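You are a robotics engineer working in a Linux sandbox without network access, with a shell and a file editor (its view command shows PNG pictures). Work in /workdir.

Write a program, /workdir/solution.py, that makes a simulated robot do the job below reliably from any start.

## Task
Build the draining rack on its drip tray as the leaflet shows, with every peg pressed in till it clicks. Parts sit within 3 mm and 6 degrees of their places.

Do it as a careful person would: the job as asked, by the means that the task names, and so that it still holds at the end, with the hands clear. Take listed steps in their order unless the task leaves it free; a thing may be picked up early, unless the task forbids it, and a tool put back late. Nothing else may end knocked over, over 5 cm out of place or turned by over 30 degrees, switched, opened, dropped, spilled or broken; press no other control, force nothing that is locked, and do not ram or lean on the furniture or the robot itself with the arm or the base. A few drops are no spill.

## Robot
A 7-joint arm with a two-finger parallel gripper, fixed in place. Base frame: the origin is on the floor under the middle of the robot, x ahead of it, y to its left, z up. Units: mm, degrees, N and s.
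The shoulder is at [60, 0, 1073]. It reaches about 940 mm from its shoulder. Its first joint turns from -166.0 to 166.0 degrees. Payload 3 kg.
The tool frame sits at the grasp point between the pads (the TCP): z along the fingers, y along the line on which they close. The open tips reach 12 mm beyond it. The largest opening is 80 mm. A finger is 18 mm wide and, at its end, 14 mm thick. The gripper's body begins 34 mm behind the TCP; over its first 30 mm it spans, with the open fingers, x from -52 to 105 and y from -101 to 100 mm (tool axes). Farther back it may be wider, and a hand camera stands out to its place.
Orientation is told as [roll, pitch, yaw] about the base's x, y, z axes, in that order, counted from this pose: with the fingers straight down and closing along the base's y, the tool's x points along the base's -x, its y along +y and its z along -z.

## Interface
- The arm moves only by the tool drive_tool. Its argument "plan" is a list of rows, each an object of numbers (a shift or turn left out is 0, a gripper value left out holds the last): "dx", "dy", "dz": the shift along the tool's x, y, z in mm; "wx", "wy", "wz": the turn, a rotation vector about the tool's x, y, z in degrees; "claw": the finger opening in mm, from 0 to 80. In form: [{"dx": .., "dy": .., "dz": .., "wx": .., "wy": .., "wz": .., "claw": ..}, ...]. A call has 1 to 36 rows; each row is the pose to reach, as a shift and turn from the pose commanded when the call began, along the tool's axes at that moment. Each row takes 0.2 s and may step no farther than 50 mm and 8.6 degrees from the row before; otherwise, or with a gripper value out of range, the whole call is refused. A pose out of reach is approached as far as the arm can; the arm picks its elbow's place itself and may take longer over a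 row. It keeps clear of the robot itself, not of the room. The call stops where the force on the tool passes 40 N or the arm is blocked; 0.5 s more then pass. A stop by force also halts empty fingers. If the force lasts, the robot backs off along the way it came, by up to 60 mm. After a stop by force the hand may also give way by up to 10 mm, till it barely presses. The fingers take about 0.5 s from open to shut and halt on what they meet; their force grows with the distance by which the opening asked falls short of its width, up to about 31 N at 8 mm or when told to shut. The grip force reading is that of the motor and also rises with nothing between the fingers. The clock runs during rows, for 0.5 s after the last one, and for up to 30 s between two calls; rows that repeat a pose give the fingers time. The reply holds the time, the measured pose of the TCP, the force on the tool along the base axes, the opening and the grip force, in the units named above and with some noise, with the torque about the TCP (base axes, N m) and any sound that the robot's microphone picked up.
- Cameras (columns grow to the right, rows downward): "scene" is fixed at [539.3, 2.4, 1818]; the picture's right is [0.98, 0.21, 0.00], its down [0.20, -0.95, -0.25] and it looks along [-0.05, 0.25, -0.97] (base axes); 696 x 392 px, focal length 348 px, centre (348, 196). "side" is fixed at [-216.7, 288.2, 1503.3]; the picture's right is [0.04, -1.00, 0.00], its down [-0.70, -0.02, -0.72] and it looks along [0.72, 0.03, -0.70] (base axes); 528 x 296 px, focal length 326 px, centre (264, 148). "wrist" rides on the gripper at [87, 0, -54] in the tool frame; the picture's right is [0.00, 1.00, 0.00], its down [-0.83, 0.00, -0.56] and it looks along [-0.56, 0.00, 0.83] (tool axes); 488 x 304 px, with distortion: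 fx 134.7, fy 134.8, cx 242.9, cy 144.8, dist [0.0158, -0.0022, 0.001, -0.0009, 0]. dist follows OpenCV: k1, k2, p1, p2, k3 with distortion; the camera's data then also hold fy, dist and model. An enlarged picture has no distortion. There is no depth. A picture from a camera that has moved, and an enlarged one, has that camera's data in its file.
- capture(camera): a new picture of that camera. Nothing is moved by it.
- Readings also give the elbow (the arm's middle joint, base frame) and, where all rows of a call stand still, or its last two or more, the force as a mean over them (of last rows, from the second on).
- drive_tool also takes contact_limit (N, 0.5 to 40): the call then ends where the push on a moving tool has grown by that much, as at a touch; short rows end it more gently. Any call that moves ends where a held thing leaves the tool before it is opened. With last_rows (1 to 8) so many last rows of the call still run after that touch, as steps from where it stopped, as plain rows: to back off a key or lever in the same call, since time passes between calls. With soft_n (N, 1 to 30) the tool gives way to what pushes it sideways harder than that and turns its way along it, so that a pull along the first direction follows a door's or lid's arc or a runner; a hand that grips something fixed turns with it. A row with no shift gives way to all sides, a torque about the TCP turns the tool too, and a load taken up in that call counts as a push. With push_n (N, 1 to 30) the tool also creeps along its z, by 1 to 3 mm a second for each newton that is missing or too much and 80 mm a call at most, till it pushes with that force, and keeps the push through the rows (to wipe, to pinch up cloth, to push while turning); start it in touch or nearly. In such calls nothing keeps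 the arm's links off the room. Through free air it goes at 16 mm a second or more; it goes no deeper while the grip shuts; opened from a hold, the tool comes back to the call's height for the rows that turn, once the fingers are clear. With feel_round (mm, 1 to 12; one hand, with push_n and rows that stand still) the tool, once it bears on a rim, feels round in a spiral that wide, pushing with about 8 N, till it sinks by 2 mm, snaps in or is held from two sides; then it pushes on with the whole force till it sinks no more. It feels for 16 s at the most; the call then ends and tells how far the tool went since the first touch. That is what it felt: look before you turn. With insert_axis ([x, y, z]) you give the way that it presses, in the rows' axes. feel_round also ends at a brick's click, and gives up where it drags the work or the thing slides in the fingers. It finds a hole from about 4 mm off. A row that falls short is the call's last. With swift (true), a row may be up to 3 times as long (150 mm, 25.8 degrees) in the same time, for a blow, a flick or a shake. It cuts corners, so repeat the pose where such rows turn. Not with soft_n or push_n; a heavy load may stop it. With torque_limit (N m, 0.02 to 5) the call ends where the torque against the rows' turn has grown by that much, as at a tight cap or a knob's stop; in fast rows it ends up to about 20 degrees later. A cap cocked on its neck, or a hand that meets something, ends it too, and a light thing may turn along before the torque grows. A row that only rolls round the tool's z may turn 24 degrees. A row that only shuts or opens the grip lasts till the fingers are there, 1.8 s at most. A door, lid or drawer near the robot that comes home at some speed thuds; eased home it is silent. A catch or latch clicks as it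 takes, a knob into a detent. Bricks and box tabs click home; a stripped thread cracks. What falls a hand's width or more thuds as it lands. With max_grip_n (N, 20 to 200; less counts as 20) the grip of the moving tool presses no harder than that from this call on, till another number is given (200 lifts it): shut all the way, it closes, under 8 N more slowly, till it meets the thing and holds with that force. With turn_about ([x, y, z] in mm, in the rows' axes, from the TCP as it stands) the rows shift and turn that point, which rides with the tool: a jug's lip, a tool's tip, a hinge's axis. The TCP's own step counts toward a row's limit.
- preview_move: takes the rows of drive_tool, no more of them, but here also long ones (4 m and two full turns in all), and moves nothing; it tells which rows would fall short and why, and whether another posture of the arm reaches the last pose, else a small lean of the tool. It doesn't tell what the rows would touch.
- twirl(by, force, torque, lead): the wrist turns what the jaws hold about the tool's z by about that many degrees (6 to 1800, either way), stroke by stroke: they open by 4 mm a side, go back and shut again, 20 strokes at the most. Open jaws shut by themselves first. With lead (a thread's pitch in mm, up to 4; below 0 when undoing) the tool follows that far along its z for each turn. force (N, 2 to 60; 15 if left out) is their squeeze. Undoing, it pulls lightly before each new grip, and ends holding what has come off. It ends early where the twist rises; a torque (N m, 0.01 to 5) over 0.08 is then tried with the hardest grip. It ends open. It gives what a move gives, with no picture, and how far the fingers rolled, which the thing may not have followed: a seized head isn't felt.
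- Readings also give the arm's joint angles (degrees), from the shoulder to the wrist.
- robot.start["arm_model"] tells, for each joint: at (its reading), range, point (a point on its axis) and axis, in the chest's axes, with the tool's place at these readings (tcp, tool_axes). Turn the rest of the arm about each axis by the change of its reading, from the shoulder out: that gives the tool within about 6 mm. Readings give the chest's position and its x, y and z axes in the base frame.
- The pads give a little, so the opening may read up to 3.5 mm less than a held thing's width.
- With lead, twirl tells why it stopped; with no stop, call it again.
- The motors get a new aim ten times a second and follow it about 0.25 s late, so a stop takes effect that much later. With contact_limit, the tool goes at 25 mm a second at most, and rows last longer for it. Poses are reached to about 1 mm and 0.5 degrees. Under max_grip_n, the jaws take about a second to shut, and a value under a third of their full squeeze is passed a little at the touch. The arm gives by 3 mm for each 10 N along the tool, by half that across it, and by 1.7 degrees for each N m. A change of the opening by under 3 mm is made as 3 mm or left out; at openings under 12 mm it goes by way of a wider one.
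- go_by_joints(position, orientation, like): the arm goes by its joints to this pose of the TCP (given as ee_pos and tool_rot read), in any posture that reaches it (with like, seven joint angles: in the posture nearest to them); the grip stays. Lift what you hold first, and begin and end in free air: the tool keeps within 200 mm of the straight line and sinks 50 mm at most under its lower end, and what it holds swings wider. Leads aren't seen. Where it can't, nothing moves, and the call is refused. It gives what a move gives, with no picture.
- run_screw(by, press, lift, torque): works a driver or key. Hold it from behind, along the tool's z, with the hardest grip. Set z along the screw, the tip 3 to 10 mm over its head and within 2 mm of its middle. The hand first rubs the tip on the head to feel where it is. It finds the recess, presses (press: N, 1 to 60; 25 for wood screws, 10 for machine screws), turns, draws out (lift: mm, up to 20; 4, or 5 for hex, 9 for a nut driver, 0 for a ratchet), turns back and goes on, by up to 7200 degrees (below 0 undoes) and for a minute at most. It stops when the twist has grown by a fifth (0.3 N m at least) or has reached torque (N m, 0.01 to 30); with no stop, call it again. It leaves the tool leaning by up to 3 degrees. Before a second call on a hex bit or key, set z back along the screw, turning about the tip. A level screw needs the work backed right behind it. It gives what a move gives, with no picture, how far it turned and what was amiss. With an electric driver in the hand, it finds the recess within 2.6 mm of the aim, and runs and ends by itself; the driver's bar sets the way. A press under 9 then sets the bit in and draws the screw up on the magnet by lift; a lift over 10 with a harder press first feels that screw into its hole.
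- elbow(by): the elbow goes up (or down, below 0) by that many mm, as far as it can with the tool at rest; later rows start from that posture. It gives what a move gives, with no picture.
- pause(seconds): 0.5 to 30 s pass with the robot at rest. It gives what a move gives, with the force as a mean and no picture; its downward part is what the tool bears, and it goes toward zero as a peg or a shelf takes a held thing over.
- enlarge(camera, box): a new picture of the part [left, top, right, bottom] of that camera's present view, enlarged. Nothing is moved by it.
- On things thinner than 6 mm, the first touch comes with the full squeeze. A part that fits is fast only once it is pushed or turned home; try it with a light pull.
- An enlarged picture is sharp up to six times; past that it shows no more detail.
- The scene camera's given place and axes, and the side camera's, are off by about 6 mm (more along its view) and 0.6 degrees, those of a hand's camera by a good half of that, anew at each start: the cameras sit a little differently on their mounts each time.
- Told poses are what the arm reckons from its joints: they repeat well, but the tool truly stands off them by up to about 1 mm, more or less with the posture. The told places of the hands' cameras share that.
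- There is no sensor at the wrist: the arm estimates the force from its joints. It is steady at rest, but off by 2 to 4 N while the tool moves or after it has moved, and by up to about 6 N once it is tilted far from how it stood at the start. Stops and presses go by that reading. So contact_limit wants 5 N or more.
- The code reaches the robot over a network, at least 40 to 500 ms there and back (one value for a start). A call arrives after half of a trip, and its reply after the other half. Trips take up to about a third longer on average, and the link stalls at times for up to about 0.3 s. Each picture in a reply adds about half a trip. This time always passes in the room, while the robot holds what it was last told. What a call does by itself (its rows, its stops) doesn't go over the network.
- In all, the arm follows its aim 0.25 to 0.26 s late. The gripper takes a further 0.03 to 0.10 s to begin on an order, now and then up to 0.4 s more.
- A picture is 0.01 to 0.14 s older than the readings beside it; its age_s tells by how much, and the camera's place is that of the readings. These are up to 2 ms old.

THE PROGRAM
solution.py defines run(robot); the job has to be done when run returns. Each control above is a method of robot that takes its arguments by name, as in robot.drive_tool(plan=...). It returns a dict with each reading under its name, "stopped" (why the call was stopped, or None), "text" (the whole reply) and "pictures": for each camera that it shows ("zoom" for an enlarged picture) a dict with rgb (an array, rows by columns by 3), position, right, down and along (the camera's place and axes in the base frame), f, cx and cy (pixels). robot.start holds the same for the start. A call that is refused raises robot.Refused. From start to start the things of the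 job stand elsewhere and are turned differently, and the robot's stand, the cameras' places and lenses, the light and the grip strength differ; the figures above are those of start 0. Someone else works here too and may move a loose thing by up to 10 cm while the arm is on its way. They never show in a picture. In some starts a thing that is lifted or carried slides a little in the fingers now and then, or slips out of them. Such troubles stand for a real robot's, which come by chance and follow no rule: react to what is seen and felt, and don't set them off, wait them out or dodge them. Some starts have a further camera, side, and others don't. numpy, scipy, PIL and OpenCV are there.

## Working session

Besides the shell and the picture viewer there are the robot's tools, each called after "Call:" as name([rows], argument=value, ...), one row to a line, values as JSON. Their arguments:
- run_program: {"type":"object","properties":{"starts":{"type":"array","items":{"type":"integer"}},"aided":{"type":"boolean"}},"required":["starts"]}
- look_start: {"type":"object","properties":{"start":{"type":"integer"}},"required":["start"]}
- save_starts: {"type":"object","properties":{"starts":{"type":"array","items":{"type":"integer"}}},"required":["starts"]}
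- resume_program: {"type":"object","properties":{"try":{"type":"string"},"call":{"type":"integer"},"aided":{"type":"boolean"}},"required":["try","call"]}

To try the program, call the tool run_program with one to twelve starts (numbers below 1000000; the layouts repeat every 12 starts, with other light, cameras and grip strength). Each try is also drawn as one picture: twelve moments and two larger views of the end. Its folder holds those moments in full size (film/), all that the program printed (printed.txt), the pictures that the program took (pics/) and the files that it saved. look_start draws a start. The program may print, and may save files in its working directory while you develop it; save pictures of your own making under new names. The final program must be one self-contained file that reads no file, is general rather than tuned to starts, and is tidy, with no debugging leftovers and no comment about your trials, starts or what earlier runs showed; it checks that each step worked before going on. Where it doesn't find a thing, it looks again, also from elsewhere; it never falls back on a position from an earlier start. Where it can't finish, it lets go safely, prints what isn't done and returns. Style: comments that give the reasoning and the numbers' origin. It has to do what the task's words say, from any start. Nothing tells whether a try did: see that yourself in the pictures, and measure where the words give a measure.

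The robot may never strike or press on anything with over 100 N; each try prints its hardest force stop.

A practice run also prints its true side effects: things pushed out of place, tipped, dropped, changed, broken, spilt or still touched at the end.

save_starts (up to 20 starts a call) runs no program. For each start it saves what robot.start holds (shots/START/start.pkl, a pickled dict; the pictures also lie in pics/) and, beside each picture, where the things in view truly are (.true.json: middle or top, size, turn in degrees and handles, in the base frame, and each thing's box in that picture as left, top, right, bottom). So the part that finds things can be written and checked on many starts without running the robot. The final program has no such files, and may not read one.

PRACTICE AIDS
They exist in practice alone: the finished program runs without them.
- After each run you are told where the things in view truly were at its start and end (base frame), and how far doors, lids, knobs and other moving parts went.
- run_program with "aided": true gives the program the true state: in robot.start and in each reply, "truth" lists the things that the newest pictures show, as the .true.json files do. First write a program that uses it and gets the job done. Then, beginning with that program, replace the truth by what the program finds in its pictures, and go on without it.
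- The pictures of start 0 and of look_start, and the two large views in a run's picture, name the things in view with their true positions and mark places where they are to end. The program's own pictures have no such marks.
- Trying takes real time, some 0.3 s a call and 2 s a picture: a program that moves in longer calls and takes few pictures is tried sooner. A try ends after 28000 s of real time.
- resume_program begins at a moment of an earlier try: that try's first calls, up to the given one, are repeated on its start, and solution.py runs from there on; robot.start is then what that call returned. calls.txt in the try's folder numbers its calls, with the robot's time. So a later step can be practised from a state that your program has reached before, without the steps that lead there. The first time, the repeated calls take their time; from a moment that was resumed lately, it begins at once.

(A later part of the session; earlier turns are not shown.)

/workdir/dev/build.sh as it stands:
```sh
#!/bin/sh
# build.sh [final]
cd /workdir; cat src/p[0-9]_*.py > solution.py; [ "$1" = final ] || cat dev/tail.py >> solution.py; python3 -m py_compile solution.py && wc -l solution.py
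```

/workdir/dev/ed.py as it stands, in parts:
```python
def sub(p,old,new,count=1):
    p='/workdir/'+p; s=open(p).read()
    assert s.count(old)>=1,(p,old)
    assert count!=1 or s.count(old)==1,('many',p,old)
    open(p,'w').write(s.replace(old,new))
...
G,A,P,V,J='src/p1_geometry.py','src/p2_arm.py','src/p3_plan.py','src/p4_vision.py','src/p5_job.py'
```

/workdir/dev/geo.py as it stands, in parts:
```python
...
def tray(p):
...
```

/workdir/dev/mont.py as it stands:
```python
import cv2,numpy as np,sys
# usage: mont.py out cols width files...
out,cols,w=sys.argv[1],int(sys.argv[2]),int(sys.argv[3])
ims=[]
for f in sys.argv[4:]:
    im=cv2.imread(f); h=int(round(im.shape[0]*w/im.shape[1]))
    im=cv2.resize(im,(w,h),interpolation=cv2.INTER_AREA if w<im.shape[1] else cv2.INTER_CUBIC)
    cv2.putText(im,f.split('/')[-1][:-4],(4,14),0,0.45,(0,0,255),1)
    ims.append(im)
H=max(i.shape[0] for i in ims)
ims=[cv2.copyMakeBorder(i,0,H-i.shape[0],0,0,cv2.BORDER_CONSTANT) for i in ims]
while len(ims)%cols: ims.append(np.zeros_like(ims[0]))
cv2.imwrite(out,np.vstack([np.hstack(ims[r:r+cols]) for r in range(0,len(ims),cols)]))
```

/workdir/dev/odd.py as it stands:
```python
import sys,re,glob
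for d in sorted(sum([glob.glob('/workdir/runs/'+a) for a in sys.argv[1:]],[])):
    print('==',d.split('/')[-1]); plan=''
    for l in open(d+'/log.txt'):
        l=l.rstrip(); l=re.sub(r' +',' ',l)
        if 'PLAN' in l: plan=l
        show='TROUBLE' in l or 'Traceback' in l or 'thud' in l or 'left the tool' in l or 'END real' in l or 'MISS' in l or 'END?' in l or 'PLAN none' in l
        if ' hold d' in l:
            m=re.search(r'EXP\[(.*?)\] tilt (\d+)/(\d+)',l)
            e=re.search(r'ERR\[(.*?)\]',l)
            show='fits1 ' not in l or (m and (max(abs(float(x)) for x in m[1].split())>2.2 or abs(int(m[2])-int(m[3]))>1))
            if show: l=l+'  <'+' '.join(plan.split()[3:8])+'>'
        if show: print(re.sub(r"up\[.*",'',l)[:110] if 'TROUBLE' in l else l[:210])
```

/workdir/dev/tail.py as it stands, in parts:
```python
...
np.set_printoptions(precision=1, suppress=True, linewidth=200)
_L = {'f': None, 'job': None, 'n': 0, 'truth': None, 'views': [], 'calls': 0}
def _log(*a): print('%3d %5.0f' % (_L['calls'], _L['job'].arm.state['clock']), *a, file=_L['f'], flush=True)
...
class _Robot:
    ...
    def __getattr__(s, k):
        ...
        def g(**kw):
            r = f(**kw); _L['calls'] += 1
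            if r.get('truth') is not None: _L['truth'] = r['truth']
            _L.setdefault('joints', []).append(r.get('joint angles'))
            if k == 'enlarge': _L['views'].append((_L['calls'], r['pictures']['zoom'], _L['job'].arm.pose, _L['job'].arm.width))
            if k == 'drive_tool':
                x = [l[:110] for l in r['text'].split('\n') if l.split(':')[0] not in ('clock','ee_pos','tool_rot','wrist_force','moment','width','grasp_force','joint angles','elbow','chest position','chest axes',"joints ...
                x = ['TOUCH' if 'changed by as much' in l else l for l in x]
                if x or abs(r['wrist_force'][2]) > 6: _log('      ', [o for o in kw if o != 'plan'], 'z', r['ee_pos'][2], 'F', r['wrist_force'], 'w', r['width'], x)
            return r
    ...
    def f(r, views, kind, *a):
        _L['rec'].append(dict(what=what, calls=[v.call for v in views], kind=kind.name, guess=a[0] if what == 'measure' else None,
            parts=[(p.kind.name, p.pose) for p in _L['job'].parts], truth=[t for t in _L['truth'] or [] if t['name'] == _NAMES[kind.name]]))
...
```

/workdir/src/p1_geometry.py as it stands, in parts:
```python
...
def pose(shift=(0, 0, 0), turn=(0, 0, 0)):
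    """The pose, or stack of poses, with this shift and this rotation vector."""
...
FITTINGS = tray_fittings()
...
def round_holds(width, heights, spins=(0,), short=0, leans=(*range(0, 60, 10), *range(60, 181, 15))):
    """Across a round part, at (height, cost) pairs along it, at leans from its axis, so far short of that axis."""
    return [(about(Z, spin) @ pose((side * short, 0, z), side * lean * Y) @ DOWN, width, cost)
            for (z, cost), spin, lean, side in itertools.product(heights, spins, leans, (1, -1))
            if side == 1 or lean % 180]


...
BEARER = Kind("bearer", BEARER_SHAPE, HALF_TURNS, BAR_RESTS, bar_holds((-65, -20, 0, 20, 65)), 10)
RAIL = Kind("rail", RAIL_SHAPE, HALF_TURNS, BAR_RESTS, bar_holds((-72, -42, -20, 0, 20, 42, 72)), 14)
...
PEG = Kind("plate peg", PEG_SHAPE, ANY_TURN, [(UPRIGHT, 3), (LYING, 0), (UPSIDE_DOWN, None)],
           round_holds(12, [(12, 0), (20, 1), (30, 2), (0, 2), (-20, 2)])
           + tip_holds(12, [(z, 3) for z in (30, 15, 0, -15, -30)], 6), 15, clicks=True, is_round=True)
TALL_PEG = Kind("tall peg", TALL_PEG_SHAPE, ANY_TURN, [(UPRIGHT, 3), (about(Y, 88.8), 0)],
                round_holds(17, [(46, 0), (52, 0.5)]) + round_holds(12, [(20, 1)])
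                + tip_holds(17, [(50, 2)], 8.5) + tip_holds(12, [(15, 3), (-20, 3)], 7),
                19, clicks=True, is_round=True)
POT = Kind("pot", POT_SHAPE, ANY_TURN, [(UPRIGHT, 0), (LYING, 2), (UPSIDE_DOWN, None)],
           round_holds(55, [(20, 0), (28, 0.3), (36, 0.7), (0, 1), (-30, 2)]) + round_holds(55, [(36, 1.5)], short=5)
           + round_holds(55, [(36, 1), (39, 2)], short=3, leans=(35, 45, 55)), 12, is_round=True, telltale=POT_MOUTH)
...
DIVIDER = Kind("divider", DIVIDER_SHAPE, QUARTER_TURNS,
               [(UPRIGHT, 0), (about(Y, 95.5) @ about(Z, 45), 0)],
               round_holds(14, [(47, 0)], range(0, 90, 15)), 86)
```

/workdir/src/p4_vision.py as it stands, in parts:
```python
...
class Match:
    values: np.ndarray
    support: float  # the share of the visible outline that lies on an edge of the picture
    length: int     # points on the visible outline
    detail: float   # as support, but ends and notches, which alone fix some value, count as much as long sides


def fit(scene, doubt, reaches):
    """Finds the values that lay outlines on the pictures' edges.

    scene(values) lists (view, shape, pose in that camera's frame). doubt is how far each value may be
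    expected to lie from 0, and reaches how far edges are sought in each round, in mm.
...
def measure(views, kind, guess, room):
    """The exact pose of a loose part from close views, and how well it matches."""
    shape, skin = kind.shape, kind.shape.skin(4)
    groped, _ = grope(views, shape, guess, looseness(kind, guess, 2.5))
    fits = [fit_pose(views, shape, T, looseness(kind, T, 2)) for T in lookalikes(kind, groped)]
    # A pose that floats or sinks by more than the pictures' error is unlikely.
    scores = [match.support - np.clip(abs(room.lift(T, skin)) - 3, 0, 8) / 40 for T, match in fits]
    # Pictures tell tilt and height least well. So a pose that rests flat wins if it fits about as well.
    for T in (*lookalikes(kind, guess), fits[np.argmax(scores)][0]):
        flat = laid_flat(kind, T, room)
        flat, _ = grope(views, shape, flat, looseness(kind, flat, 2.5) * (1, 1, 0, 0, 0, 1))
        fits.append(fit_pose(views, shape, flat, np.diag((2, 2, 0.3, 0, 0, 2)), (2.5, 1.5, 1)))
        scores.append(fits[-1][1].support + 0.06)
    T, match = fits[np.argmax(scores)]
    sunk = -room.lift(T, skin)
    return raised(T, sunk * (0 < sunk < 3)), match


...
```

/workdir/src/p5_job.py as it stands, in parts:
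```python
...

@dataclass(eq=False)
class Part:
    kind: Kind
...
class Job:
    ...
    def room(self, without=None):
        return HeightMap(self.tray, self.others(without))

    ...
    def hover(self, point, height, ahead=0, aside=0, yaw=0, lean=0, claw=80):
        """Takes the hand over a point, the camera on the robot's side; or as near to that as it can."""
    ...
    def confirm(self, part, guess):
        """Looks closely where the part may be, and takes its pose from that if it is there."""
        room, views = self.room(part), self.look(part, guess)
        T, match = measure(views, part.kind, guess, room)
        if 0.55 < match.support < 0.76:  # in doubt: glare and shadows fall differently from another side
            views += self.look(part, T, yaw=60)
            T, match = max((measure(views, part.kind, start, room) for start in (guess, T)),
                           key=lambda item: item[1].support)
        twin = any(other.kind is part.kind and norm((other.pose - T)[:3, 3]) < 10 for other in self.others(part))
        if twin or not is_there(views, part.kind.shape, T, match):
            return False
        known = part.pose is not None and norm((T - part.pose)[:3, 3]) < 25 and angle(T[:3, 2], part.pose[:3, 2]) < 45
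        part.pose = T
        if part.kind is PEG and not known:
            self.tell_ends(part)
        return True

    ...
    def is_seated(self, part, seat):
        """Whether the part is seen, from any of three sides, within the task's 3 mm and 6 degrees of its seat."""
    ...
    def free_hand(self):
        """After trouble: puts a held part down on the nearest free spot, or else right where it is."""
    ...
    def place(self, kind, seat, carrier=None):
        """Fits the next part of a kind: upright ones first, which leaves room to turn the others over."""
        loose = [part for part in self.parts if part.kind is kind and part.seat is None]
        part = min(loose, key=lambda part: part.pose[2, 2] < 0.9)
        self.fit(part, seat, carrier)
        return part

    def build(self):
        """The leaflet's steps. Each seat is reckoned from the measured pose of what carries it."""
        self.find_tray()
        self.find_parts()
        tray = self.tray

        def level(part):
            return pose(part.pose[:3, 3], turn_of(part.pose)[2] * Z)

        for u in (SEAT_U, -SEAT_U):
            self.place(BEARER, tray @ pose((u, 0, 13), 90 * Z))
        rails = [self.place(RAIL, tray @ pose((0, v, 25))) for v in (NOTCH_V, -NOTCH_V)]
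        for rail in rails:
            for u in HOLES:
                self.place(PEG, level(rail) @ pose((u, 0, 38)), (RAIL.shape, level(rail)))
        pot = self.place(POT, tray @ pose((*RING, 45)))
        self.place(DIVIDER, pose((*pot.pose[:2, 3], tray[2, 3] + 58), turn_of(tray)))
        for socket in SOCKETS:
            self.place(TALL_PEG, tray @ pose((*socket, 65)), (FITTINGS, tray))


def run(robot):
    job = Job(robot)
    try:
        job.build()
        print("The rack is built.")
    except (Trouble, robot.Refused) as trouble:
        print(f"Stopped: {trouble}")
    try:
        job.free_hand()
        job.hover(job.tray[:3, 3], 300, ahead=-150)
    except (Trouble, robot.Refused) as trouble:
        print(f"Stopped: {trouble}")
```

```bash
cd /workdir/dev && python3 - <<'E'
from ed import *
sub(V,'''count as much as long sides

''','''count as much as long sides

    @property
    def quality(self):
        return (self.support + self.detail) / 2

''')
sub(V,"scores = [match.support - np.clip(abs(room.lift","scores = [match.quality - np.clip(abs(room.lift")
sub(V,"scores.append(fits[-1][1].support + 0.06)","scores.append(fits[-1][1].quality + 0.06)")
sub(J,"key=lambda item: item[1].support)","key=lambda item: item[1].quality)")
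sub(G,"@dataclass\nclass Kind:","@dataclass(eq=False)\nclass Kind:")
sub(G,'''               round_holds(14, [(47, 0)], range(0, 90, 15)), 86)
''','''               round_holds(14, [(47, 0)], range(0, 90, 15)), 86)
KIT = {BEARER: 2, RAIL: 2, PEG: 8, POT: 1, DIVIDER: 1, TALL_PEG: 2}
''')
s=open('/workdir/'+J).read() if not J.startswith('/') else open(J).read()
i=s.index("\n\ndef run(robot):")
s=s[:i]+'''
    def inspect(self):
        """A last look at the parts that nothing but their weight holds in place."""
        for part in self.parts:
            if not part.kind.clicks and not self.is_seated(part, part.seat):
                part.seat = None

    def withdraw(self):
        self.free_hand()
        if self.tray is not None:
            self.hover(self.tray[:3, 3], 300, ahead=-150)

    def report(self):
        seated = [part.kind for part in self.parts if part.seat is not None]
        left = [f"{count - seated.count(kind)} x {kind.name}" for kind, count in KIT.items()
                if seated.count(kind) < count]
        return "Not in place: " + ", ".join(left) if left else "The rack is built, and every peg has clicked."


def run(robot):
    job = Job(robot)
    for stage in (job.build, job.withdraw):
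        try:
            stage()
        except (Trouble, robot.Refused) as trouble:
            print(f"Stopped: {trouble}")
    print(job.report())
'''
open('/workdir/'+J if not J.startswith('/') else J,'w').write(s)
sub(J,'''            self.place(TALL_PEG, tray @ pose((*socket, 65)), (FITTINGS, tray))
''','''            self.place(TALL_PEG, tray @ pose((*socket, 65)), (FITTINGS, tray))
        self.inspect()
''')
sub('dev/tail.py','''            r = f(**kw); _L['calls'] += 1
''','''            j = _L['job']; drop = False
            if _DROP and k == 'drive_tool' and j:
                if not (j.arm.holding and j.load): _L['when'] = None
                else:
                    part = j.load[0]; rg = _L.setdefault('rng', np.random.default_rng(int(s.start['pictures']['scene']['rgb'].sum())))
                    if _L.get('when') is None:
                        _L['when'] = int(rg.integers(2, 16)) if rg.random() < _DROP[part.kind.name] and not getattr(part, 'dropped', 0) else 10 ** 6
                    if _L['when'] < len(kw['plan']):
                        drop = part.dropped = True; n = _L['when']
                        kw = dict(plan=kw['plan'][:n] + [dict(x, claw=min(80, j.arm.width + 14)) for x in kw['plan'][n:n + 2]])
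                    _L['when'] -= len(kw['plan'])
            r = f(**kw); _L['calls'] += 1
            if drop:
                f(plan=[dict(dz=0)] * 2); r = dict(f(plan=[dict(claw=0)] * 3), stopped='dropped'); _L['calls'] += 2; _log('DROP', part.kind.name, r['width'])
''')
sub('dev/tail.py',"_L = {'f'","_DROP = {'bearer': .25, 'rail': .25, 'plate peg': .35, 'tall peg': .5, 'pot': .6, 'divider': .6}\n_L = {'f'")
sub('dev/odd.py',"show='TROUBLE' in l","show='DROP' in l or 'TROUBLE' in l")
E
cat ed.py; ./build.sh; python3 -c "
import ast;ast.parse(open('/workdir/solution.py').read())"; python3 t_plan.py 5 | tail -12; tail -45 ../src/p5_job.py
```

```text
def sub(p,old,new,count=1):
    p='/workdir/'+p; s=open(p).read()
    assert s.count(old)>=1,(p,old)
    assert count!=1 or s.count(old)==1,('many',p,old)
    open(p,'w').write(s.replace(old,new))
def between(p,a,b,new):
    p='/workdir/'+p; s=open(p).read(); i=s.index(a); j=s.index(b,i+1) if b else len(s)
    open(p,'w').write(s[:i]+new+s[j:])
G,A,P,V,J='src/p1_geometry.py','src/p2_arm.py','src/p3_plan.py','src/p4_vision.py','src/p5_job.py'
1792 solution.py
5 bear 0>0 g3 | bear 0>0 g8 | rail 0>0 g3 | rail 0>0 g16 | plat 0>0 g12 | plat 0>0 g12 | plat 0>0 g12 | plat 0>0 g12 | plat 0>0 g12 | plat 0>0 g12 | plat 0>0 g12 | plat 0>0 g12 | pot 0>0 g20 | divi 10>10 g47 VIA[ 420. -110.] up[-1.  1. -0.] 1.4s | divi 56>40 g47 VIA[ 420. -125.] up[0. 0. 1.] 1.3s | divi 0>0 g47 | tall 0>0 g46 | tall 0>0 g46
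        self.find_tray()
        self.find_parts()
        tray = self.tray

        def level(part):
            return pose(part.pose[:3, 3], turn_of(part.pose)[2] * Z)

        for u in (SEAT_U, -SEAT_U):
            self.place(BEARER, tray @ pose((u, 0, 13), 90 * Z))
        rails = [self.place(RAIL, tray @ pose((0, v, 25))) for v in (NOTCH_V, -NOTCH_V)]
        for rail in rails:
            for u in HOLES:
                self.place(PEG, level(rail) @ pose((u, 0, 38)), (RAIL.shape, level(rail)))
        pot = self.place(POT, tray @ pose((*RING, 45)))
        self.place(DIVIDER, pose((*pot.pose[:2, 3], tray[2, 3] + 58), turn_of(tray)))
        for socket in SOCKETS:
            self.place(TALL_PEG, tray @ pose((*socket, 65)), (FITTINGS, tray))
        self.inspect()

    def inspect(self):
        """A last look at the parts that nothing but their weight holds in place."""
        for part in self.parts:
            if not part.kind.clicks and not self.is_seated(part, part.seat):
                part.seat = None

    def withdraw(self):
        self.free_hand()
        if self.tray is not None:
            self.hover(self.tray[:3, 3], 300, ahead=-150)

    def report(self):
        seated = [part.kind for part in self.parts if part.seat is not None]
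        left = [f"{count - seated.count(kind)} x {kind.name}" for kind, count in KIT.items()
                if seated.count(kind) < count]
        return "Not in place: " + ", ".join(left) if left else "The rack is built, and every peg has clicked."


def run(robot):
    job = Job(robot)
    for stage in (job.build, job.withdraw):
        try:
            stage()
        except (Trouble, robot.Refused) as trouble:
            print(f"Stopped: {trouble}")
    print(job.report())
```

Call:
run_program(starts=[3600,3602,3604,3607,3609,3610], aided=true)

```text
start 3600: the program ran to its end; ended at 725 s after 558 calls; force stops 0; side effects: none; picture: runs/018_start3600/film.png
truly, at the start (base frame, mm): short bearer middle [463.0, 209.0, 758.0], turned -41.0 degrees; short bearer middle [412.0, 467.0, 758.0], turned -129.0 degrees; peg rail middle [332.0, 516.0, 758.0], turned 45.0 degrees; peg rail middle [227.0, 596.0, 740.0], turned 45.0 degrees; cutlery pot middle [573.0, 44.0, 790.0], turned 45.0 degrees; cutlery divider middle [855.0, -1.0, 799.0], turned -140.0 degrees; plate peg middle [643.0, 49.0, 785.0], turned -45.0 degrees; plate peg middle [682.0, 88.0, 785.0], turned -45.0 degrees; plate peg middle [721.0, 127.0, 785.0], turned -45.0 degrees; plate peg middle [760.0, 166.0, 785.0], turned -45.0 degrees; plate peg middle [679.0, 14.0, 785.0], turned -45.0 degrees; plate peg middle [718.0, 53.0, 785.0], turned -45.0 degrees; plate peg middle [757.0, 92.0, 785.0], turned -45.0 degrees; plate peg middle [796.0, 131.0, 785.0], turned -45.0 degrees; tall glass peg middle [799.0, 205.0, 810.0], turned -45.0 degrees; tall glass peg middle [834.0, 170.0, 810.0], turned -45.0 degrees
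truly, at the end (base frame, mm): short bearer middle [599.0, 271.0, 765.0], turned 45.0 degrees; short bearer middle [469.0, 401.0, 765.0], turned -135.0 degrees; peg rail middle [564.0, 367.0, 777.0], turned -45.0 degrees; peg rail middle [505.0, 307.0, 777.0], turned -45.0 degrees; cutlery pot middle [573.0, 44.0, 790.0], turned 45.0 degrees; cutlery divider middle [855.0, -1.0, 799.0], turned -140.0 degrees; plate peg middle [520.0, 412.0, 815.0], turned -1.0 degrees; plate peg middle [579.0, 352.0, 815.0], turned 53.0 degrees; plate peg middle [595.0, 232.0, 758.0], turned -50.0 degrees; plate peg middle [760.0, 166.0, 785.0], turned -45.0 degrees; plate peg middle [550.0, 382.0, 815.0], turned -71.0 degrees; plate peg middle [609.0, 322.0, 815.0], turned -77.0 degrees; plate peg middle [757.0, 92.0, 785.0], turned -45.0 degrees; plate peg middle [796.0, 131.0, 785.0], turned -45.0 degrees; tall glass peg middle [799.0, 205.0, 810.0], turned -45.0 degrees; tall glass peg middle [834.0, 170.0, 810.0], turned -45.0 degrees
bearer: it slipped out of the fingers
rail: it is no longer where it was
plate peg: it slipped out of the fingers
plate peg: it slipped out of the fingers
plate peg: it slipped out of the fingers
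plate peg: there is no way to take it
plate peg: there is no way to take it
plate peg: there is no way to take it
plate peg: there is no way to take it
plate peg: there is no way to take it
plate peg: there is no way to take it
plate peg: there is no way to take it
Stopped: a plate peg could not be fitted
Not in place: 4 x plate peg, 1 x pot, 1 x divider, 2 x tall peg

start 3602: the program ran to its end; ended at 554 s after 313 calls; force stops 0; side effects: none; picture: runs/018_start3602/film.png
truly, at the start (base frame, mm): short bearer middle [396.0, 566.0, 758.0], turned 45.0 degrees; short bearer middle [357.0, 605.0, 758.0], turned 45.0 degrees; peg rail middle [332.0, 658.0, 758.0], turned 45.0 degrees; peg rail middle [233.0, 692.0, 758.0], turned -113.0 degrees; cutlery pot middle [938.0, 231.0, 790.0], turned 151.0 degrees; cutlery divider middle [797.0, 64.0, 799.0], turned -60.0 degrees; plate peg middle [643.0, 191.0, 785.0], turned -45.0 degrees; plate peg middle [682.0, 230.0, 785.0], turned -45.0 degrees; plate peg middle [721.0, 269.0, 785.0], turned -45.0 degrees; plate peg middle [760.0, 308.0, 785.0], turned -45.0 degrees; plate peg middle [679.0, 156.0, 785.0], turned -45.0 degrees; plate peg middle [718.0, 194.0, 785.0], turned -45.0 degrees; plate peg middle [757.0, 233.0, 785.0], turned -45.0 degrees; plate peg middle [796.0, 272.0, 785.0], turned -45.0 degrees; tall glass peg middle [799.0, 346.0, 810.0], turned -45.0 degrees; tall glass peg middle [834.0, 311.0, 810.0], turned -45.0 degrees
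truly, at the end (base frame, mm): short bearer middle [469.0, 543.0, 765.0], turned 45.0 degrees; short bearer middle [599.0, 412.0, 765.0], turned 45.0 degrees; peg rail middle [565.0, 507.0, 777.0], turned 135.0 degrees; peg rail middle [504.0, 448.0, 777.0], turned -45.0 degrees; cutlery pot middle [938.0, 231.0, 790.0], turned 151.0 degrees; cutlery divider middle [797.0, 64.0, 799.0], turned -60.0 degrees; plate peg middle [520.0, 551.0, 815.0], turned -12.0 degrees; plate peg middle [624.0, 515.0, 758.0], turned -135.0 degrees; plate peg middle [721.0, 269.0, 785.0], turned -45.0 degrees; plate peg middle [760.0, 308.0, 785.0], turned -45.0 degrees; plate peg middle [550.0, 522.0, 815.0], turned 31.0 degrees; plate peg middle [718.0, 194.0, 785.0], turned -45.0 degrees; plate peg middle [757.0, 233.0, 785.0], turned -45.0 degrees; plate peg middle [796.0, 272.0, 785.0], turned -45.0 degrees; tall glass peg middle [799.0, 346.0, 810.0], turned -45.0 degrees; tall glass peg middle [834.0, 311.0, 810.0], turned -45.0 degrees
plate peg: it slipped out of the fingers
plate peg: it slipped out of the fingers
plate peg: there is no way to take it
plate peg: there is no way to take it
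plate peg: there is no way to take it
plate peg: there is no way to take it
plate peg: there is no way to take it
plate peg: there is no way to take it
plate peg: there is no way to take it
Stopped: a plate peg could not be fitted
Not in place: 6 x plate peg, 1 x pot, 1 x divider, 2 x tall peg

start 3604: the program ran to its end; ended at 681 s after 441 calls; force stops 0; side effects: none; picture: runs/018_start3604/film.png
truly, at the start (base frame, mm): short bearer middle [356.0, 687.0, 758.0], turned 50.0 degrees; short bearer middle [359.0, 470.0, 758.0], turned 42.0 degrees; peg rail middle [368.0, 552.0, 758.0], turned 45.0 degrees; peg rail middle [329.0, 590.0, 758.0], turned 45.0 degrees; cutlery pot middle [947.0, 103.0, 790.0], turned 141.0 degrees; cutlery divider middle [863.0, 75.0, 799.0], turned -102.0 degrees; plate peg middle [679.0, 85.0, 785.0], turned -45.0 degrees; plate peg middle [718.0, 124.0, 785.0], turned -45.0 degrees; plate peg middle [757.0, 163.0, 785.0], turned -45.0 degrees; plate peg middle [796.0, 202.0, 785.0], turned -45.0 degrees; plate peg middle [714.0, 49.0, 785.0], turned -45.0 degrees; plate peg middle [753.0, 88.0, 785.0], turned -45.0 degrees; plate peg middle [792.0, 127.0, 785.0], turned -45.0 degrees; plate peg middle [831.0, 166.0, 785.0], turned -45.0 degrees; tall glass peg middle [834.0, 240.0, 810.0], turned -45.0 degrees; tall glass peg middle [870.0, 205.0, 810.0], turned -45.0 degrees
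truly, at the end (base frame, mm): short bearer middle [504.0, 436.0, 765.0], turned 45.0 degrees; short bearer middle [634.0, 306.0, 765.0], turned 45.0 degrees; peg rail middle [599.0, 401.0, 777.0], turned -45.0 degrees; peg rail middle [539.0, 341.0, 777.0], turned -45.0 degrees; cutlery pot middle [947.0, 103.0, 790.0], turned 141.0 degrees; cutlery divider middle [863.0, 75.0, 799.0], turned -102.0 degrees; plate peg middle [555.0, 446.0, 815.0], turned -9.0 degrees; plate peg middle [614.0, 385.0, 815.0], turned 20.0 degrees; plate peg middle [757.0, 163.0, 785.0], turned -45.0 degrees; plate peg middle [796.0, 202.0, 785.0], turned -45.0 degrees; plate peg middle [584.0, 416.0, 815.0], turned -43.0 degrees; plate peg middle [738.0, 124.0, 767.0], turned 27.0 degrees; plate peg middle [792.0, 127.0, 785.0], turned -45.0 degrees; plate peg middle [831.0, 166.0, 785.0], turned -45.0 degrees; tall glass peg middle [834.0, 240.0, 810.0], turned -45.0 degrees; tall glass peg middle [870.0, 205.0, 810.0], turned -45.0 degrees
rail: it slipped out of the fingers
rail: it slipped out of the fingers
plate peg: it slipped out of the fingers
plate peg: it slipped out of the fingers
plate peg: it slipped out of the fingers
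plate peg: there is no way to take it
plate peg: there is no way to take it
plate peg: there is no way to take it
plate peg: there is no way to take it
plate peg: there is no way to take it
plate peg: there is no way to take it
plate peg: there is no way to take it
Stopped: a plate peg could not be fitted
Not in place: 5 x plate peg, 1 x pot, 1 x divider, 2 x tall peg

start 3607: the program ran to its end; ended at 362 s after 248 calls; force stops 1, the hardest at 42 N; side effects: rack rail0 is still touched; picture: runs/018_start3607/film.png
truly, at the start (base frame, mm): short bearer middle [351.0, 293.0, 758.0], turned 140.0 degrees; short bearer middle [244.0, 518.0, 758.0], turned -129.0 degrees; peg rail middle [234.0, 581.0, 758.0], turned 45.0 degrees; peg rail middle [169.0, 673.0, 752.0], turned -145.0 degrees; cutlery pot middle [827.0, 116.0, 790.0], turned -165.0 degrees; cutlery divider middle [666.0, 13.0, 799.0], turned 83.0 degrees; plate peg middle [573.0, 120.0, 785.0], turned -45.0 degrees; plate peg middle [612.0, 159.0, 785.0], turned -45.0 degrees; plate peg middle [651.0, 198.0, 785.0], turned -45.0 degrees; plate peg middle [689.0, 237.0, 785.0], turned -45.0 degrees; plate peg middle [608.0, 85.0, 785.0], turned -45.0 degrees; plate peg middle [647.0, 124.0, 785.0], turned -45.0 degrees; plate peg middle [686.0, 163.0, 785.0], turned -45.0 degrees; plate peg middle [725.0, 202.0, 785.0], turned -45.0 degrees; tall glass peg middle [728.0, 276.0, 810.0], turned -45.0 degrees; tall glass peg middle [764.0, 240.0, 810.0], turned -45.0 degrees
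truly, at the end (base frame, mm): short bearer middle [527.0, 340.0, 765.0], turned -134.0 degrees; short bearer middle [394.0, 469.0, 765.0], turned -134.0 degrees; peg rail middle [395.0, 446.0, 791.0], turned -81.0 degrees; peg rail middle [169.0, 673.0, 752.0], turned -145.0 degrees; cutlery pot middle [827.0, 116.0, 790.0], turned -165.0 degrees; cutlery divider middle [666.0, 13.0, 799.0], turned 83.0 degrees; plate peg middle [573.0, 120.0, 785.0], turned -45.0 degrees; plate peg middle [612.0, 159.0, 785.0], turned -45.0 degrees; plate peg middle [651.0, 198.0, 785.0], turned -45.0 degrees; plate peg middle [689.0, 237.0, 785.0], turned -45.0 degrees; plate peg middle [608.0, 85.0, 785.0], turned -45.0 degrees; plate peg middle [647.0, 124.0, 785.0], turned -45.0 degrees; plate peg middle [686.0, 163.0, 785.0], turned -45.0 degrees; plate peg middle [725.0, 202.0, 785.0], turned -45.0 degrees; tall glass peg middle [728.0, 276.0, 810.0], turned -45.0 degrees; tall glass peg middle [764.0, 240.0, 810.0], turned -45.0 degrees
rail: it is not seen in its place
rail: it is not seen in its place
rail: it is not seen in its place
rail: the arm did not get there
Stopped: the rows must be a list of 1 to 36 entries
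Stopped: the rows must be a list of 1 to 36 entries
Not in place: 2 x rail, 8 x plate peg, 1 x pot, 1 x divider, 2 x tall peg

start 3609: the program ran to its end; ended at 788 s after 625 calls; force stops 0; side effects: rack post1 is still touched; picture: runs/018_start3609/film.png
truly, at the start (base frame, mm): short bearer middle [395.0, 313.0, 758.0], turned -42.0 degrees; short bearer middle [237.0, 558.0, 758.0], turned 51.0 degrees; peg rail middle [368.0, 552.0, 758.0], turned 45.0 degrees; peg rail middle [329.0, 590.0, 758.0], turned 45.0 degrees; cutlery pot middle [932.0, 62.0, 790.0], turned 120.0 degrees; cutlery divider middle [738.0, -1.0, 799.0], turned -154.0 degrees; plate peg middle [679.0, 85.0, 785.0], turned -45.0 degrees; plate peg middle [718.0, 124.0, 785.0], turned -45.0 degrees; plate peg middle [757.0, 163.0, 785.0], turned -45.0 degrees; plate peg middle [796.0, 202.0, 785.0], turned -45.0 degrees; plate peg middle [714.0, 49.0, 785.0], turned -45.0 degrees; plate peg middle [753.0, 88.0, 785.0], turned -45.0 degrees; plate peg middle [792.0, 127.0, 785.0], turned -45.0 degrees; plate peg middle [831.0, 166.0, 785.0], turned -45.0 degrees; tall glass peg middle [834.0, 240.0, 810.0], turned -45.0 degrees; tall glass peg middle [870.0, 205.0, 810.0], turned -45.0 degrees
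truly, at the end (base frame, mm): short bearer middle [634.0, 307.0, 765.0], turned -135.0 degrees; short bearer middle [504.0, 437.0, 765.0], turned 45.0 degrees; peg rail middle [599.0, 402.0, 777.0], turned -45.0 degrees; peg rail middle [539.0, 342.0, 777.0], turned -45.0 degrees; cutlery pot middle [723.0, 280.0, 797.0], turned 176.0 degrees; cutlery divider middle [723.0, 280.0, 810.0], turned -137.0 degrees; plate peg middle [555.0, 447.0, 815.0], turned 4.0 degrees; plate peg middle [614.0, 387.0, 815.0], turned -25.0 degrees; plate peg middle [495.0, 387.0, 815.0], turned -13.0 degrees; plate peg middle [554.0, 328.0, 815.0], turned 29.0 degrees; plate peg middle [585.0, 417.0, 815.0], turned -138.0 degrees; plate peg middle [644.0, 357.0, 815.0], turned -81.0 degrees; plate peg middle [525.0, 357.0, 816.0], turned -32.0 degrees; plate peg middle [584.0, 298.0, 815.0], turned -43.0 degrees; tall glass peg middle [637.0, 226.0, 817.0], turned -47.0 degrees; tall glass peg middle [671.0, 193.0, 838.0], turned -61.0 degrees
bearer: it is no longer where it was
plate peg: it slipped out of the fingers
plate peg: it slipped out of the fingers
divider: it slipped out of the fingers
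tall peg: it slipped out of the fingers
Stopped: the rows must be a list of 1 to 36 entries
Stopped: the rows must be a list of 1 to 36 entries
Not in place: 1 x tall peg

start 3610: the program ran to its end; ended at 142 s after 103 calls; force stops 0; side effects: rack bearer0 is still touched; picture: runs/018_start3610/film.png
truly, at the start (base frame, mm): short bearer middle [361.0, 389.0, 758.0], turned 45.0 degrees; short bearer middle [322.0, 428.0, 758.0], turned 45.0 degrees; peg rail middle [297.0, 481.0, 758.0], turned 45.0 degrees; peg rail middle [258.0, 520.0, 758.0], turned 45.0 degrees; cutlery pot middle [817.0, -59.0, 790.0], turned 60.0 degrees; cutlery divider middle [665.0, -93.0, 799.0], turned -89.0 degrees; plate peg middle [608.0, 14.0, 785.0], turned -45.0 degrees; plate peg middle [647.0, 53.0, 785.0], turned -45.0 degrees; plate peg middle [686.0, 92.0, 785.0], turned -45.0 degrees; plate peg middle [725.0, 131.0, 785.0], turned -45.0 degrees; plate peg middle [643.0, -21.0, 785.0], turned -45.0 degrees; plate peg middle [682.0, 18.0, 785.0], turned -45.0 degrees; plate peg middle [721.0, 57.0, 785.0], turned -45.0 degrees; plate peg middle [760.0, 95.0, 785.0], turned -45.0 degrees; tall glass peg middle [764.0, 170.0, 810.0], turned -45.0 degrees; tall glass peg middle [799.0, 134.0, 810.0], turned -45.0 degrees
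truly, at the end (base frame, mm): short bearer middle [434.0, 365.0, 765.0], turned 45.0 degrees; short bearer middle [564.0, 235.0, 765.0], turned 45.0 degrees; peg rail middle [297.0, 481.0, 758.0], turned 45.0 degrees; peg rail middle [258.0, 520.0, 758.0], turned 45.0 degrees; cutlery pot middle [817.0, -59.0, 790.0], turned 60.0 degrees; cutlery divider middle [665.0, -93.0, 799.0], turned -89.0 degrees; plate peg middle [608.0, 14.0, 785.0], turned -45.0 degrees; plate peg middle [647.0, 53.0, 785.0], turned -45.0 degrees; plate peg middle [686.0, 92.0, 785.0], turned -45.0 degrees; plate peg middle [725.0, 131.0, 785.0], turned -45.0 degrees; plate peg middle [643.0, -21.0, 785.0], turned -45.0 degrees; plate peg middle [682.0, 18.0, 785.0], turned -45.0 degrees; plate peg middle [721.0, 57.0, 785.0], turned -45.0 degrees; plate peg middle [760.0, 95.0, 785.0], turned -45.0 degrees; tall glass peg middle [764.0, 170.0, 810.0], turned -45.0 degrees; tall glass peg middle [799.0, 134.0, 810.0], turned -45.0 degrees
Stopped: the rows must be a list of 1 to 36 entries
Stopped: the rows must be a list of 1 to 36 entries
Not in place: 1 x bearer, 2 x rail, 8 x plate peg, 1 x pot, 1 x divider, 2 x tall peg
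```

```bash
cd /workdir; python3 dev/odd.py '018_start*' | grep -v 'PLAN none\|no way\|END real' | cut -c1-150; for s in 3600 3602 3604; do grep -B1 -m1 'PLAN none' runs/018_start$s/log.txt | head -1 | cut -c1-150; done; python3 dev/mont.py dev/a.png 2 960 $(for s in 3600 3602 3604; do ls runs/018_start$s/v*platepeg.jpg | tail -1; done) $(ls runs/018_start3607/v*rail.jpg | tail -1)
```

```text
== 018_start3600
 71 119 DROP bearer 0.0
 71 124 TROUBLE ('it slipped out of the fingers',) [ 64.5 -74.2 51.3] 
177 249 TROUBLE ('it is no longer where it was',) [-345.5 -33.6 39.7] 
285 390 DROP plate peg 0.0
285 396 TROUBLE ('it slipped out of the fingers',) [105.2 -17. 139.9] 
342 450 DROP plate peg 0.0
342 454 TROUBLE ('it slipped out of the fingers',) [280.1 -69.8 128.7] 
424 538 DROP plate peg 0.0
424 543 TROUBLE ('it slipped out of the fingers',) [109.4 -28.8 109.8] 
489 617 END? 0.45 v043_end
493 621 END? 0.68 v044_end
551 708 END? 0.38 v052_end
555 713 END? 0.85 v053_end
556 713 TROUBLE ('a plate peg could not be fitted',) [-649.2 -42.7 38.6] 
== 018_start3602
169 304 DROP plate peg 0.0
169 310 TROUBLE ('it slipped out of the fingers',) [ 17. 4.1 111.4] 
226 395 hold d [-0.2 -0.4 -0.9] [ 0. -0.1 -0. ] s0.82 d0.67 fits1 n 71 w 11.2 ERR[ 0.4 -0.4 -1.8] tilt 0/0 EXP[-0. -0.5 -2.7] tilt 0/0 v024_hold  <pla
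260 440 DROP plate peg 0.0
260 448 TROUBLE ('it slipped out of the fingers',) [ 21.7 43.1 130. ] 
276 469 END? 0.58 v028_end
280 476 END? 0.66 v029_end
312 543 TROUBLE ('a plate peg could not be fitted',) [ 43.2 125.2 165.7] 
== 018_start3604
145 232 [] z 819.7 F [0.7, 1.8, -1.4] w 0.0 ['stopped in row 2: the held thing left the tool; the commanded pose is now the measured one']
145 233 TROUBLE ('it slipped out of the fingers',) [-324.8 -15.1 68.7] 
162 254 DROP rail 0.0
162 260 TROUBLE ('it slipped out of the fingers',) [-322.4 -36.1 125.9] 
179 288 hold d [4.4 0.8 3.7] [ 0. -0.7 -0. ] s0.87 d0.86 fits1 n 407 w 25.5 ERR[ 4.2 -0.4 -0.4] tilt 90/90 EXP[5.2 0.4 5.3] tilt 90/90 v019_hold  <rai
227 363 DROP plate peg 0.0
227 368 TROUBLE ('it slipped out of the fingers',) [ 279.6 -125.2 105. ] 
275 424 DROP plate peg 0.0
275 429 TROUBLE ('it slipped out of the fingers',) [113.5 -22.1 138.1] 
291 447 END? 0.75 v029_end
295 453 END? 0.89 v030_end
388 588 [] z 889.1 F [1.0, -0.8, 0.1] w 0.0 ['stopped in row 3: the held thing left the tool; the commanded pose is now the measured one']
388 589 TROUBLE ('it slipped out of the fingers',) [329.8 -69.8 138.1] 
404 608 END? 0.85 v039_end
408 613 END? 0.54 v040_end
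440 672 TROUBLE ('a plate peg could not be fitted',) [317.2 -4.5 165.5] 
== 018_start3607
140 216 TROUBLE ('it is not seen in its place',) [ -5.4 97.8 201.9] 
176 262 TROUBLE ('it is not seen in its place',) [ -5. 97.2 201.1] 
220 325 TROUBLE ('it is not seen in its place',) [ -4.6 97.2 200.3] 
237 341 DROP rail 19.5
237 345 TROUBLE ('the arm did not get there',) [12.4 39.5 58.9] 
240 345 DROP rail 19.5
243 349 DROP rail 19.5
243 355 TROUBLE ('the arm did not get there',) [-100.2 -5.5 62.8] 
246 355 DROP rail 19.5
== 018_start3609
 62 116 TROUBLE ('it is no longer where it was',) [ -81.6 -163.4 43.7] 
183 270 DROP plate peg 0.0
183 276 TROUBLE ('it slipped out of the fingers',) [-36. 29.8 114. ] 
367 484 DROP plate peg 0.0
367 488 TROUBLE ('it slipped out of the fingers',) [222.1 -23.1 129.1] 
513 659 DROP divider 0.0
513 663 TROUBLE ('it slipped out of the fingers',) [299.4 -69. 211.7] 
562 716 DROP tall peg 0.0
562 719 TROUBLE ('it slipped out of the fingers',) [279.4 95.6 186.8] 
617 776 DROP tall peg 16.1
620 780 DROP tall peg 16.1
623 783 DROP tall peg 16.1
== 018_start3610
 98 135 DROP bearer 19.5
101 138 DROP bearer 19.5
493   621   END? 0.68 v044_end
280   476   END? 0.66 v029_end
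408   613   END? 0.54 v040_end
```

View /workdir/dev/a.png

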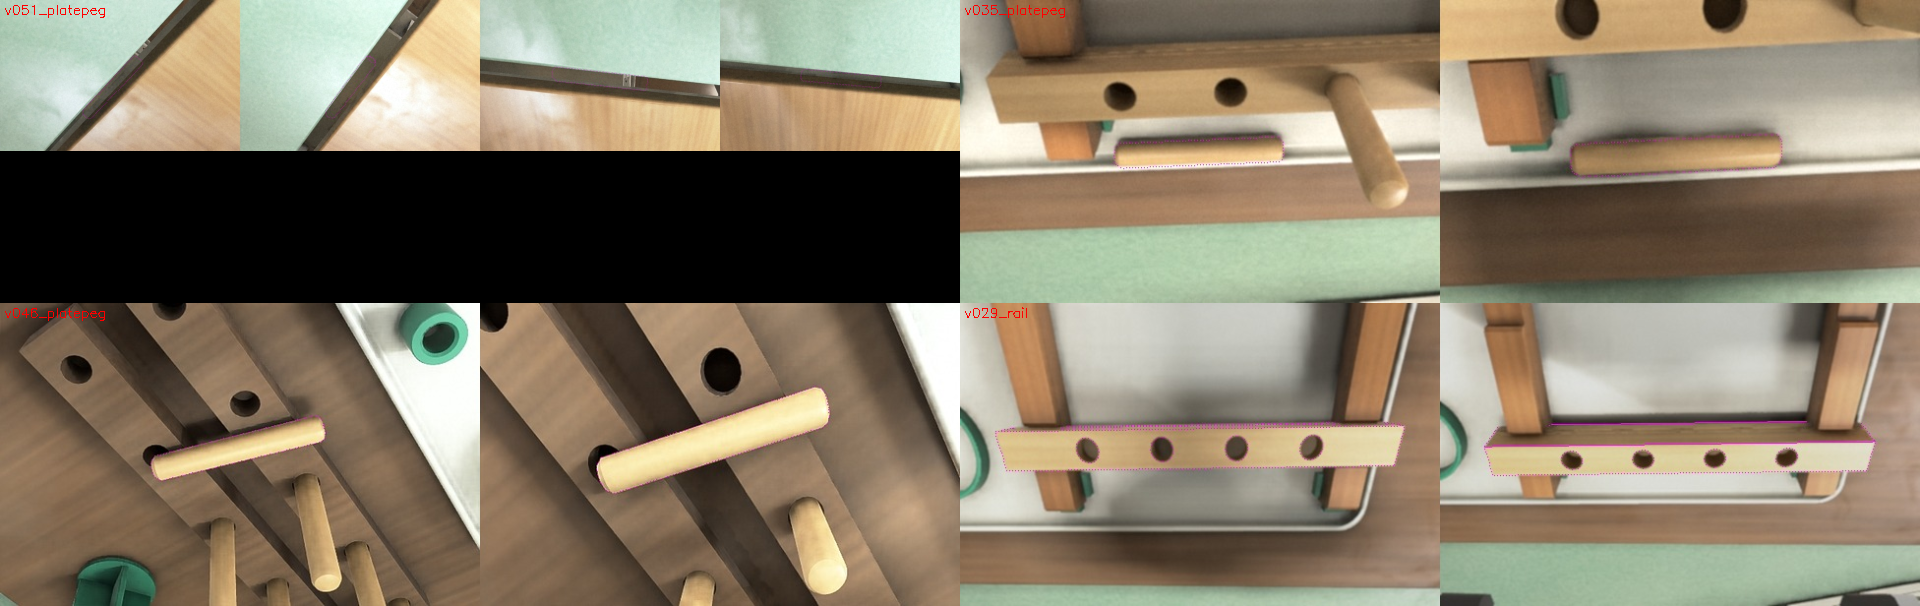

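```bash
cd /workdir && for f in runs/01[0-8]_start*/log.txt; do awk -v f=${f:5:13} '/PLAN/{k=$4" "$5} /left the tool/{p=1;next} p&&/TROUBLE.*slipped/{s=$0; sub(/.*fingers.,\) /,"",s); sub(/up.*/,"",s); print f,k,s; p=0; w=3;next} w>0&&/ see .*True/{s=$0; sub(/.*True/,"   ->",s); sub(/ s0.*/,"",s); if(k~/peg/)print s; w=0}' $f; done | sed 's/  */ /g'; awk '$1>=60 && $1<=142' runs/018_start3607/log.txt | sed 's/  */ /g' | cut -c1-150; grep calib runs/018_start3607/log.txt; awk '$1>=424 && $1<=552' runs/018_start3600/log.txt | grep -E 'see|cands' | sed 's/  */ /g' | cut -c1-140
```

```text
013_start1205 plate peg [-224.7 11.2 186.8] 
 -> [-254.7 24.4 -3.2] up[-0.99, -0.1, 0.01]
014_start2404 plate peg [-25. 47.7 122.3] 
 -> [-23.6 44.6 68.7] up[0.08, -0.07, 0.99]
014_start2404 plate peg [174.2 -25.9 130.5] 
 -> [175.4 -22.3 6. ] up[-0.97, -0.26, -0.0]
014_start2406 plate peg [ 50. -13. 123.4] 
 -> [115. -14. 25.6] up[-0.84, -0.02, 0.55]
014_start2409 plate peg [ 328.5 -125.6 88.3] 
 -> [ 329. -126.2 33. ] up[0.0, -0.0, 1.0]
016_start1205 bearer lean [ 49.6 -93.4 45.8] 
016_start1205 bearer lean [ 37.5 -127. 51.1] 
016_start1205 bearer lean [ 45.2 -147.9 122.1] 
016_start1205 rail lean [-396.5 -38.7 31.6] 
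016_start2404 bearer lean [-209.5 30.3 57.4] 
016_start2406 rail lean [-342.3 -42.4 33.9] 
016_start2409 rail lean [-270.3 -13.8 36.5] 
018_start3604 rail lean [-324.8 -15.1 68.7] 
018_start3604 plate peg [329.8 -69.8 138.1] 
 -> [294.4 -55.1 14.8] up[-1.0, -0.02, -0.0]
 70 115 hold d [-0.1 -0.4 -0.2] [-0. -0.3 0. ] s0.86 d0.80 fits1 n 419 w 19.8 ERR[ 0.4 -0.7 -1.8] tilt 0/0 EXP[ 0.1 -0.5 -2. ] tilt 0/0 v008_hold
 72 117 ['contact_limit'] z 766.3 F [-1.6, -0.4, 3.8] w 19.8 ['TOUCH']
 79 125 see bearer True [92.4 0.5 13. ] up[-0.0, -0.0, 1.0] s0.84 d0.80 n1012 c0.63 ERR[ 0.8 -0.8 -1.2] tilt 0/0 v009_bearer
 83 128 see bearer True [-234.2 -76.8 6. ] up[-0.0, 0.0, 1.0] s0.82 d0.76 n1069 c0.76 ERR[ 0.6 0.2 -1.2] tilt 0/0 v010_bearer
 84 128 PLAN bearer lean 0>0 grip [-0. 0. 8.] open 44 FINAL [-92. 0. 13.] up[0.0, 0.0, 1.0]
 94 140 hold d [ 0.3 -0.5 -0.7] [-0.1 0.8 0.2] s0.90 d0.88 fits1 n 422 w 19.8 ERR[ 0.3 -0.1 -1. ] tilt 1/0 EXP[ 0.2 0.5 -1.7] tilt 0/0 v011_hold
 96 141 ['contact_limit'] z 775.4 F [-1.4, 1.3, 0.7] w 19.8 ['TOUCH']
 97 143 ['push_n', 'feel_round', 'insert_axis'] z 770.8 F [3.0, -3.6, 10.4] w 19.8 ['the tool went since the first touch: [-5.1, -3.9, -1.2]']
 98 160 [] z 770.8 F [4.4, -2.0, 6.3] w 19.5 []
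105 168 see bearer True [-92.1 -0.8 13. ] up[0.0, 0.0, 1.0] s0.69 d0.58 n1019 c0.55 ERR[ 4.7 4. -1.2] tilt 0/0 v012_bearer
109 171 see rail True [-285.2 -39.5 6.1] up[0.0, -0.0, 1.0] s0.95 d0.97 n1367 c0.84 ERR[ 1.1 -0.4 -1.1] tilt 0/0 v013_rail
110 171 PLAN rail lean 0>0 grip [ 0. -0. 3.] open 44 FINAL [-0. 42.5 25. ] up[0.0, 0.0, 1.0]
121 186 hold d [ 1. -0.7 0.2] [-0. -0.1 0.1] s0.99 d0.95 fits1 n 403 w 19.8 ERR[-0.1 -0. -1.5] tilt 0/0 EXP[-1.3 0.2 -1.3] tilt 0/0 v014_hold
123 187 ['contact_limit'] z 785.9 F [-0.3, 2.3, 3.1] w 19.8 ['TOUCH']
124 189 ['push_n', 'feel_round', 'insert_axis'] z 778.8 F [-1.2, 1.3, 1.9] w 19.8 ['the tool went since the first touch: [-3.4, -3.6, -7.0]', 'stopped
125 197 ['contact_limit'] z 778.8 F [-1.5, 1.1, 2.2] w 19.8 ['TOUCH']
132 206 see rail False [-0.2 41.6 25. ] up[0.0, -0.0, 1.0] s0.32 d0.40 n1821 c0.24 ERR[ 3.6 2.8 -1.2] tilt 0/0 v015_rail
136 210 see rail False [-0. 42.2 25. ] up[0.0, -0.0, 1.0] s0.34 d0.40 n1318 c0.25 ERR[ 4.1 3.1 -1.2] tilt 0/0 v016_rail
140 216 see rail False [-0.4 42.3 25. ] up[0.0, 0.0, 1.0] s0.29 d0.38 n1321 c0.23 ERR[ 3.9 3.4 -1.2] tilt 0/0 v017_rail
140 216 TROUBLE ('it is not seen in its place',) [ -5.4 97.8 201.9] up[-0.0, -0.0, -1.0] [28.8, 29.6, 19.6, 96.7, -11.6, 55.8, 67.3] ['0.35']
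 17    21 calib [464.2 406.3 750.8] -45.15 s0.96 [-0.   2.9 -0.8] [-0.2  0.  -0.1] [212. 212. 201.]
429 546 see plate peg False [112.3 -10.8 40. ] up[-0.0, 0.0, 1.0] s0.44 d0.50 n195 c0.27 ERR[10.8 18.1 33.5] tilt 0/90 v038_platepeg
433 550 cands plate peg [('0.26', [115, -73, 36]), ('0.25', [115, -72, 35]), ('0.23', [116, -7, 38]), ('0.22', [94, -84, 62])]
445 562 cands plate peg [('0.44', [-594, 87, -20]), ('0.43', [-595, 123, -21]), ('0.43', [-596, 111, -22]), ('0.40', [-595, 170, -21])]
449 568 see plate peg False [-587.9 97.7 -16. ] up[-1.0, 0.0, -0.0] s0.51 d0.47 n254 c0.26 ERR[-331.1 410.9 -79.5] tilt 90/0 v039_platepeg
457 576 see plate peg False [-588.5 123.4 -16.2] up[-1.0, -0.0, -0.0] s0.59 d0.50 n491 c0.44 ERR[-313.4 429.5 -79.7] tilt 90/0 v040_platepeg
465 585 see plate peg False [-588.6 120.8 -16.2] up[-1.0, -0.0, 0.0] s0.60 d0.54 n505 c0.44 ERR[-315.3 427.7 -79.7] tilt 90/0 v041_platepeg
477 597 cands plate peg [('0.51', [-592, 172, -20]), ('0.45', [-594, 121, -20]), ('0.35', [-588, 255, -17]), ('0.35', [9, 273, 19])]
486 614 see plate peg True [-588. 167.1 -16. ] up[-0.97, 0.26, -0.0] s0.64 d0.56 n495 c0.41 ERR[-281.9 460. -79.5] tilt 90/0 v042_platepeg
503 635 see plate peg True [-588. 162. -16.] up[-0.97, -0.26, -0.0] s0.66 d0.61 n492 c0.40 ERR[-285.6 456.4 -79.5] tilt 90/0 v045_platepeg
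512 650 see plate peg True [-587.9 160.7 -16. ] up[-0.97, -0.26, 0.0] s0.64 d0.55 n478 c0.43 ERR[-286.5 455.4 -79.5] tilt 90/0 v046_platepeg
517 661 see plate peg True [-586.2 157.8 -0.9] up[-0.97, -0.26, -0.0] s0.77 d0.65 n241 c0.40 ERR[-287.4 452.1 -64.4] tilt 90/0 v047_platepeg
522 669 see plate peg True [-585.5 156.4 -0.9] up[-0.97, -0.26, 0.0] s0.78 d0.68 n241 c0.42 ERR[-287.8 450.6 -64.4] tilt 90/0 v048_platepeg
527 678 see plate peg True [-585.7 153.5 -0.9] up[-0.97, -0.26, -0.0] s0.80 d0.71 n241 c0.42 ERR[-290.1 448.8 -64.4] tilt 90/0 v049_platepeg
536 691 see plate peg False [-588.2 165. -16. ] up[-0.97, -0.26, -0.0] s0.59 d0.53 n492 c0.41 ERR[-283.6 458.6 -79.5] tilt 90/0 v050_platepe
540 695 cands plate peg [('0.34', [-592, 85, -23]), ('0.33', [-590, 157, -18]), ('0.32', [-590, 208, -10]), ('0.23', [-585, -2, 10])]
548 705 see plate peg True [-588.5 96.9 -16.2] up[-1.0, -0.0, -0.0] s0.70 d0.56 n509 c0.42 ERR[-332.1 410.8 -79.7] tilt 90/0 v051_platepeg
```

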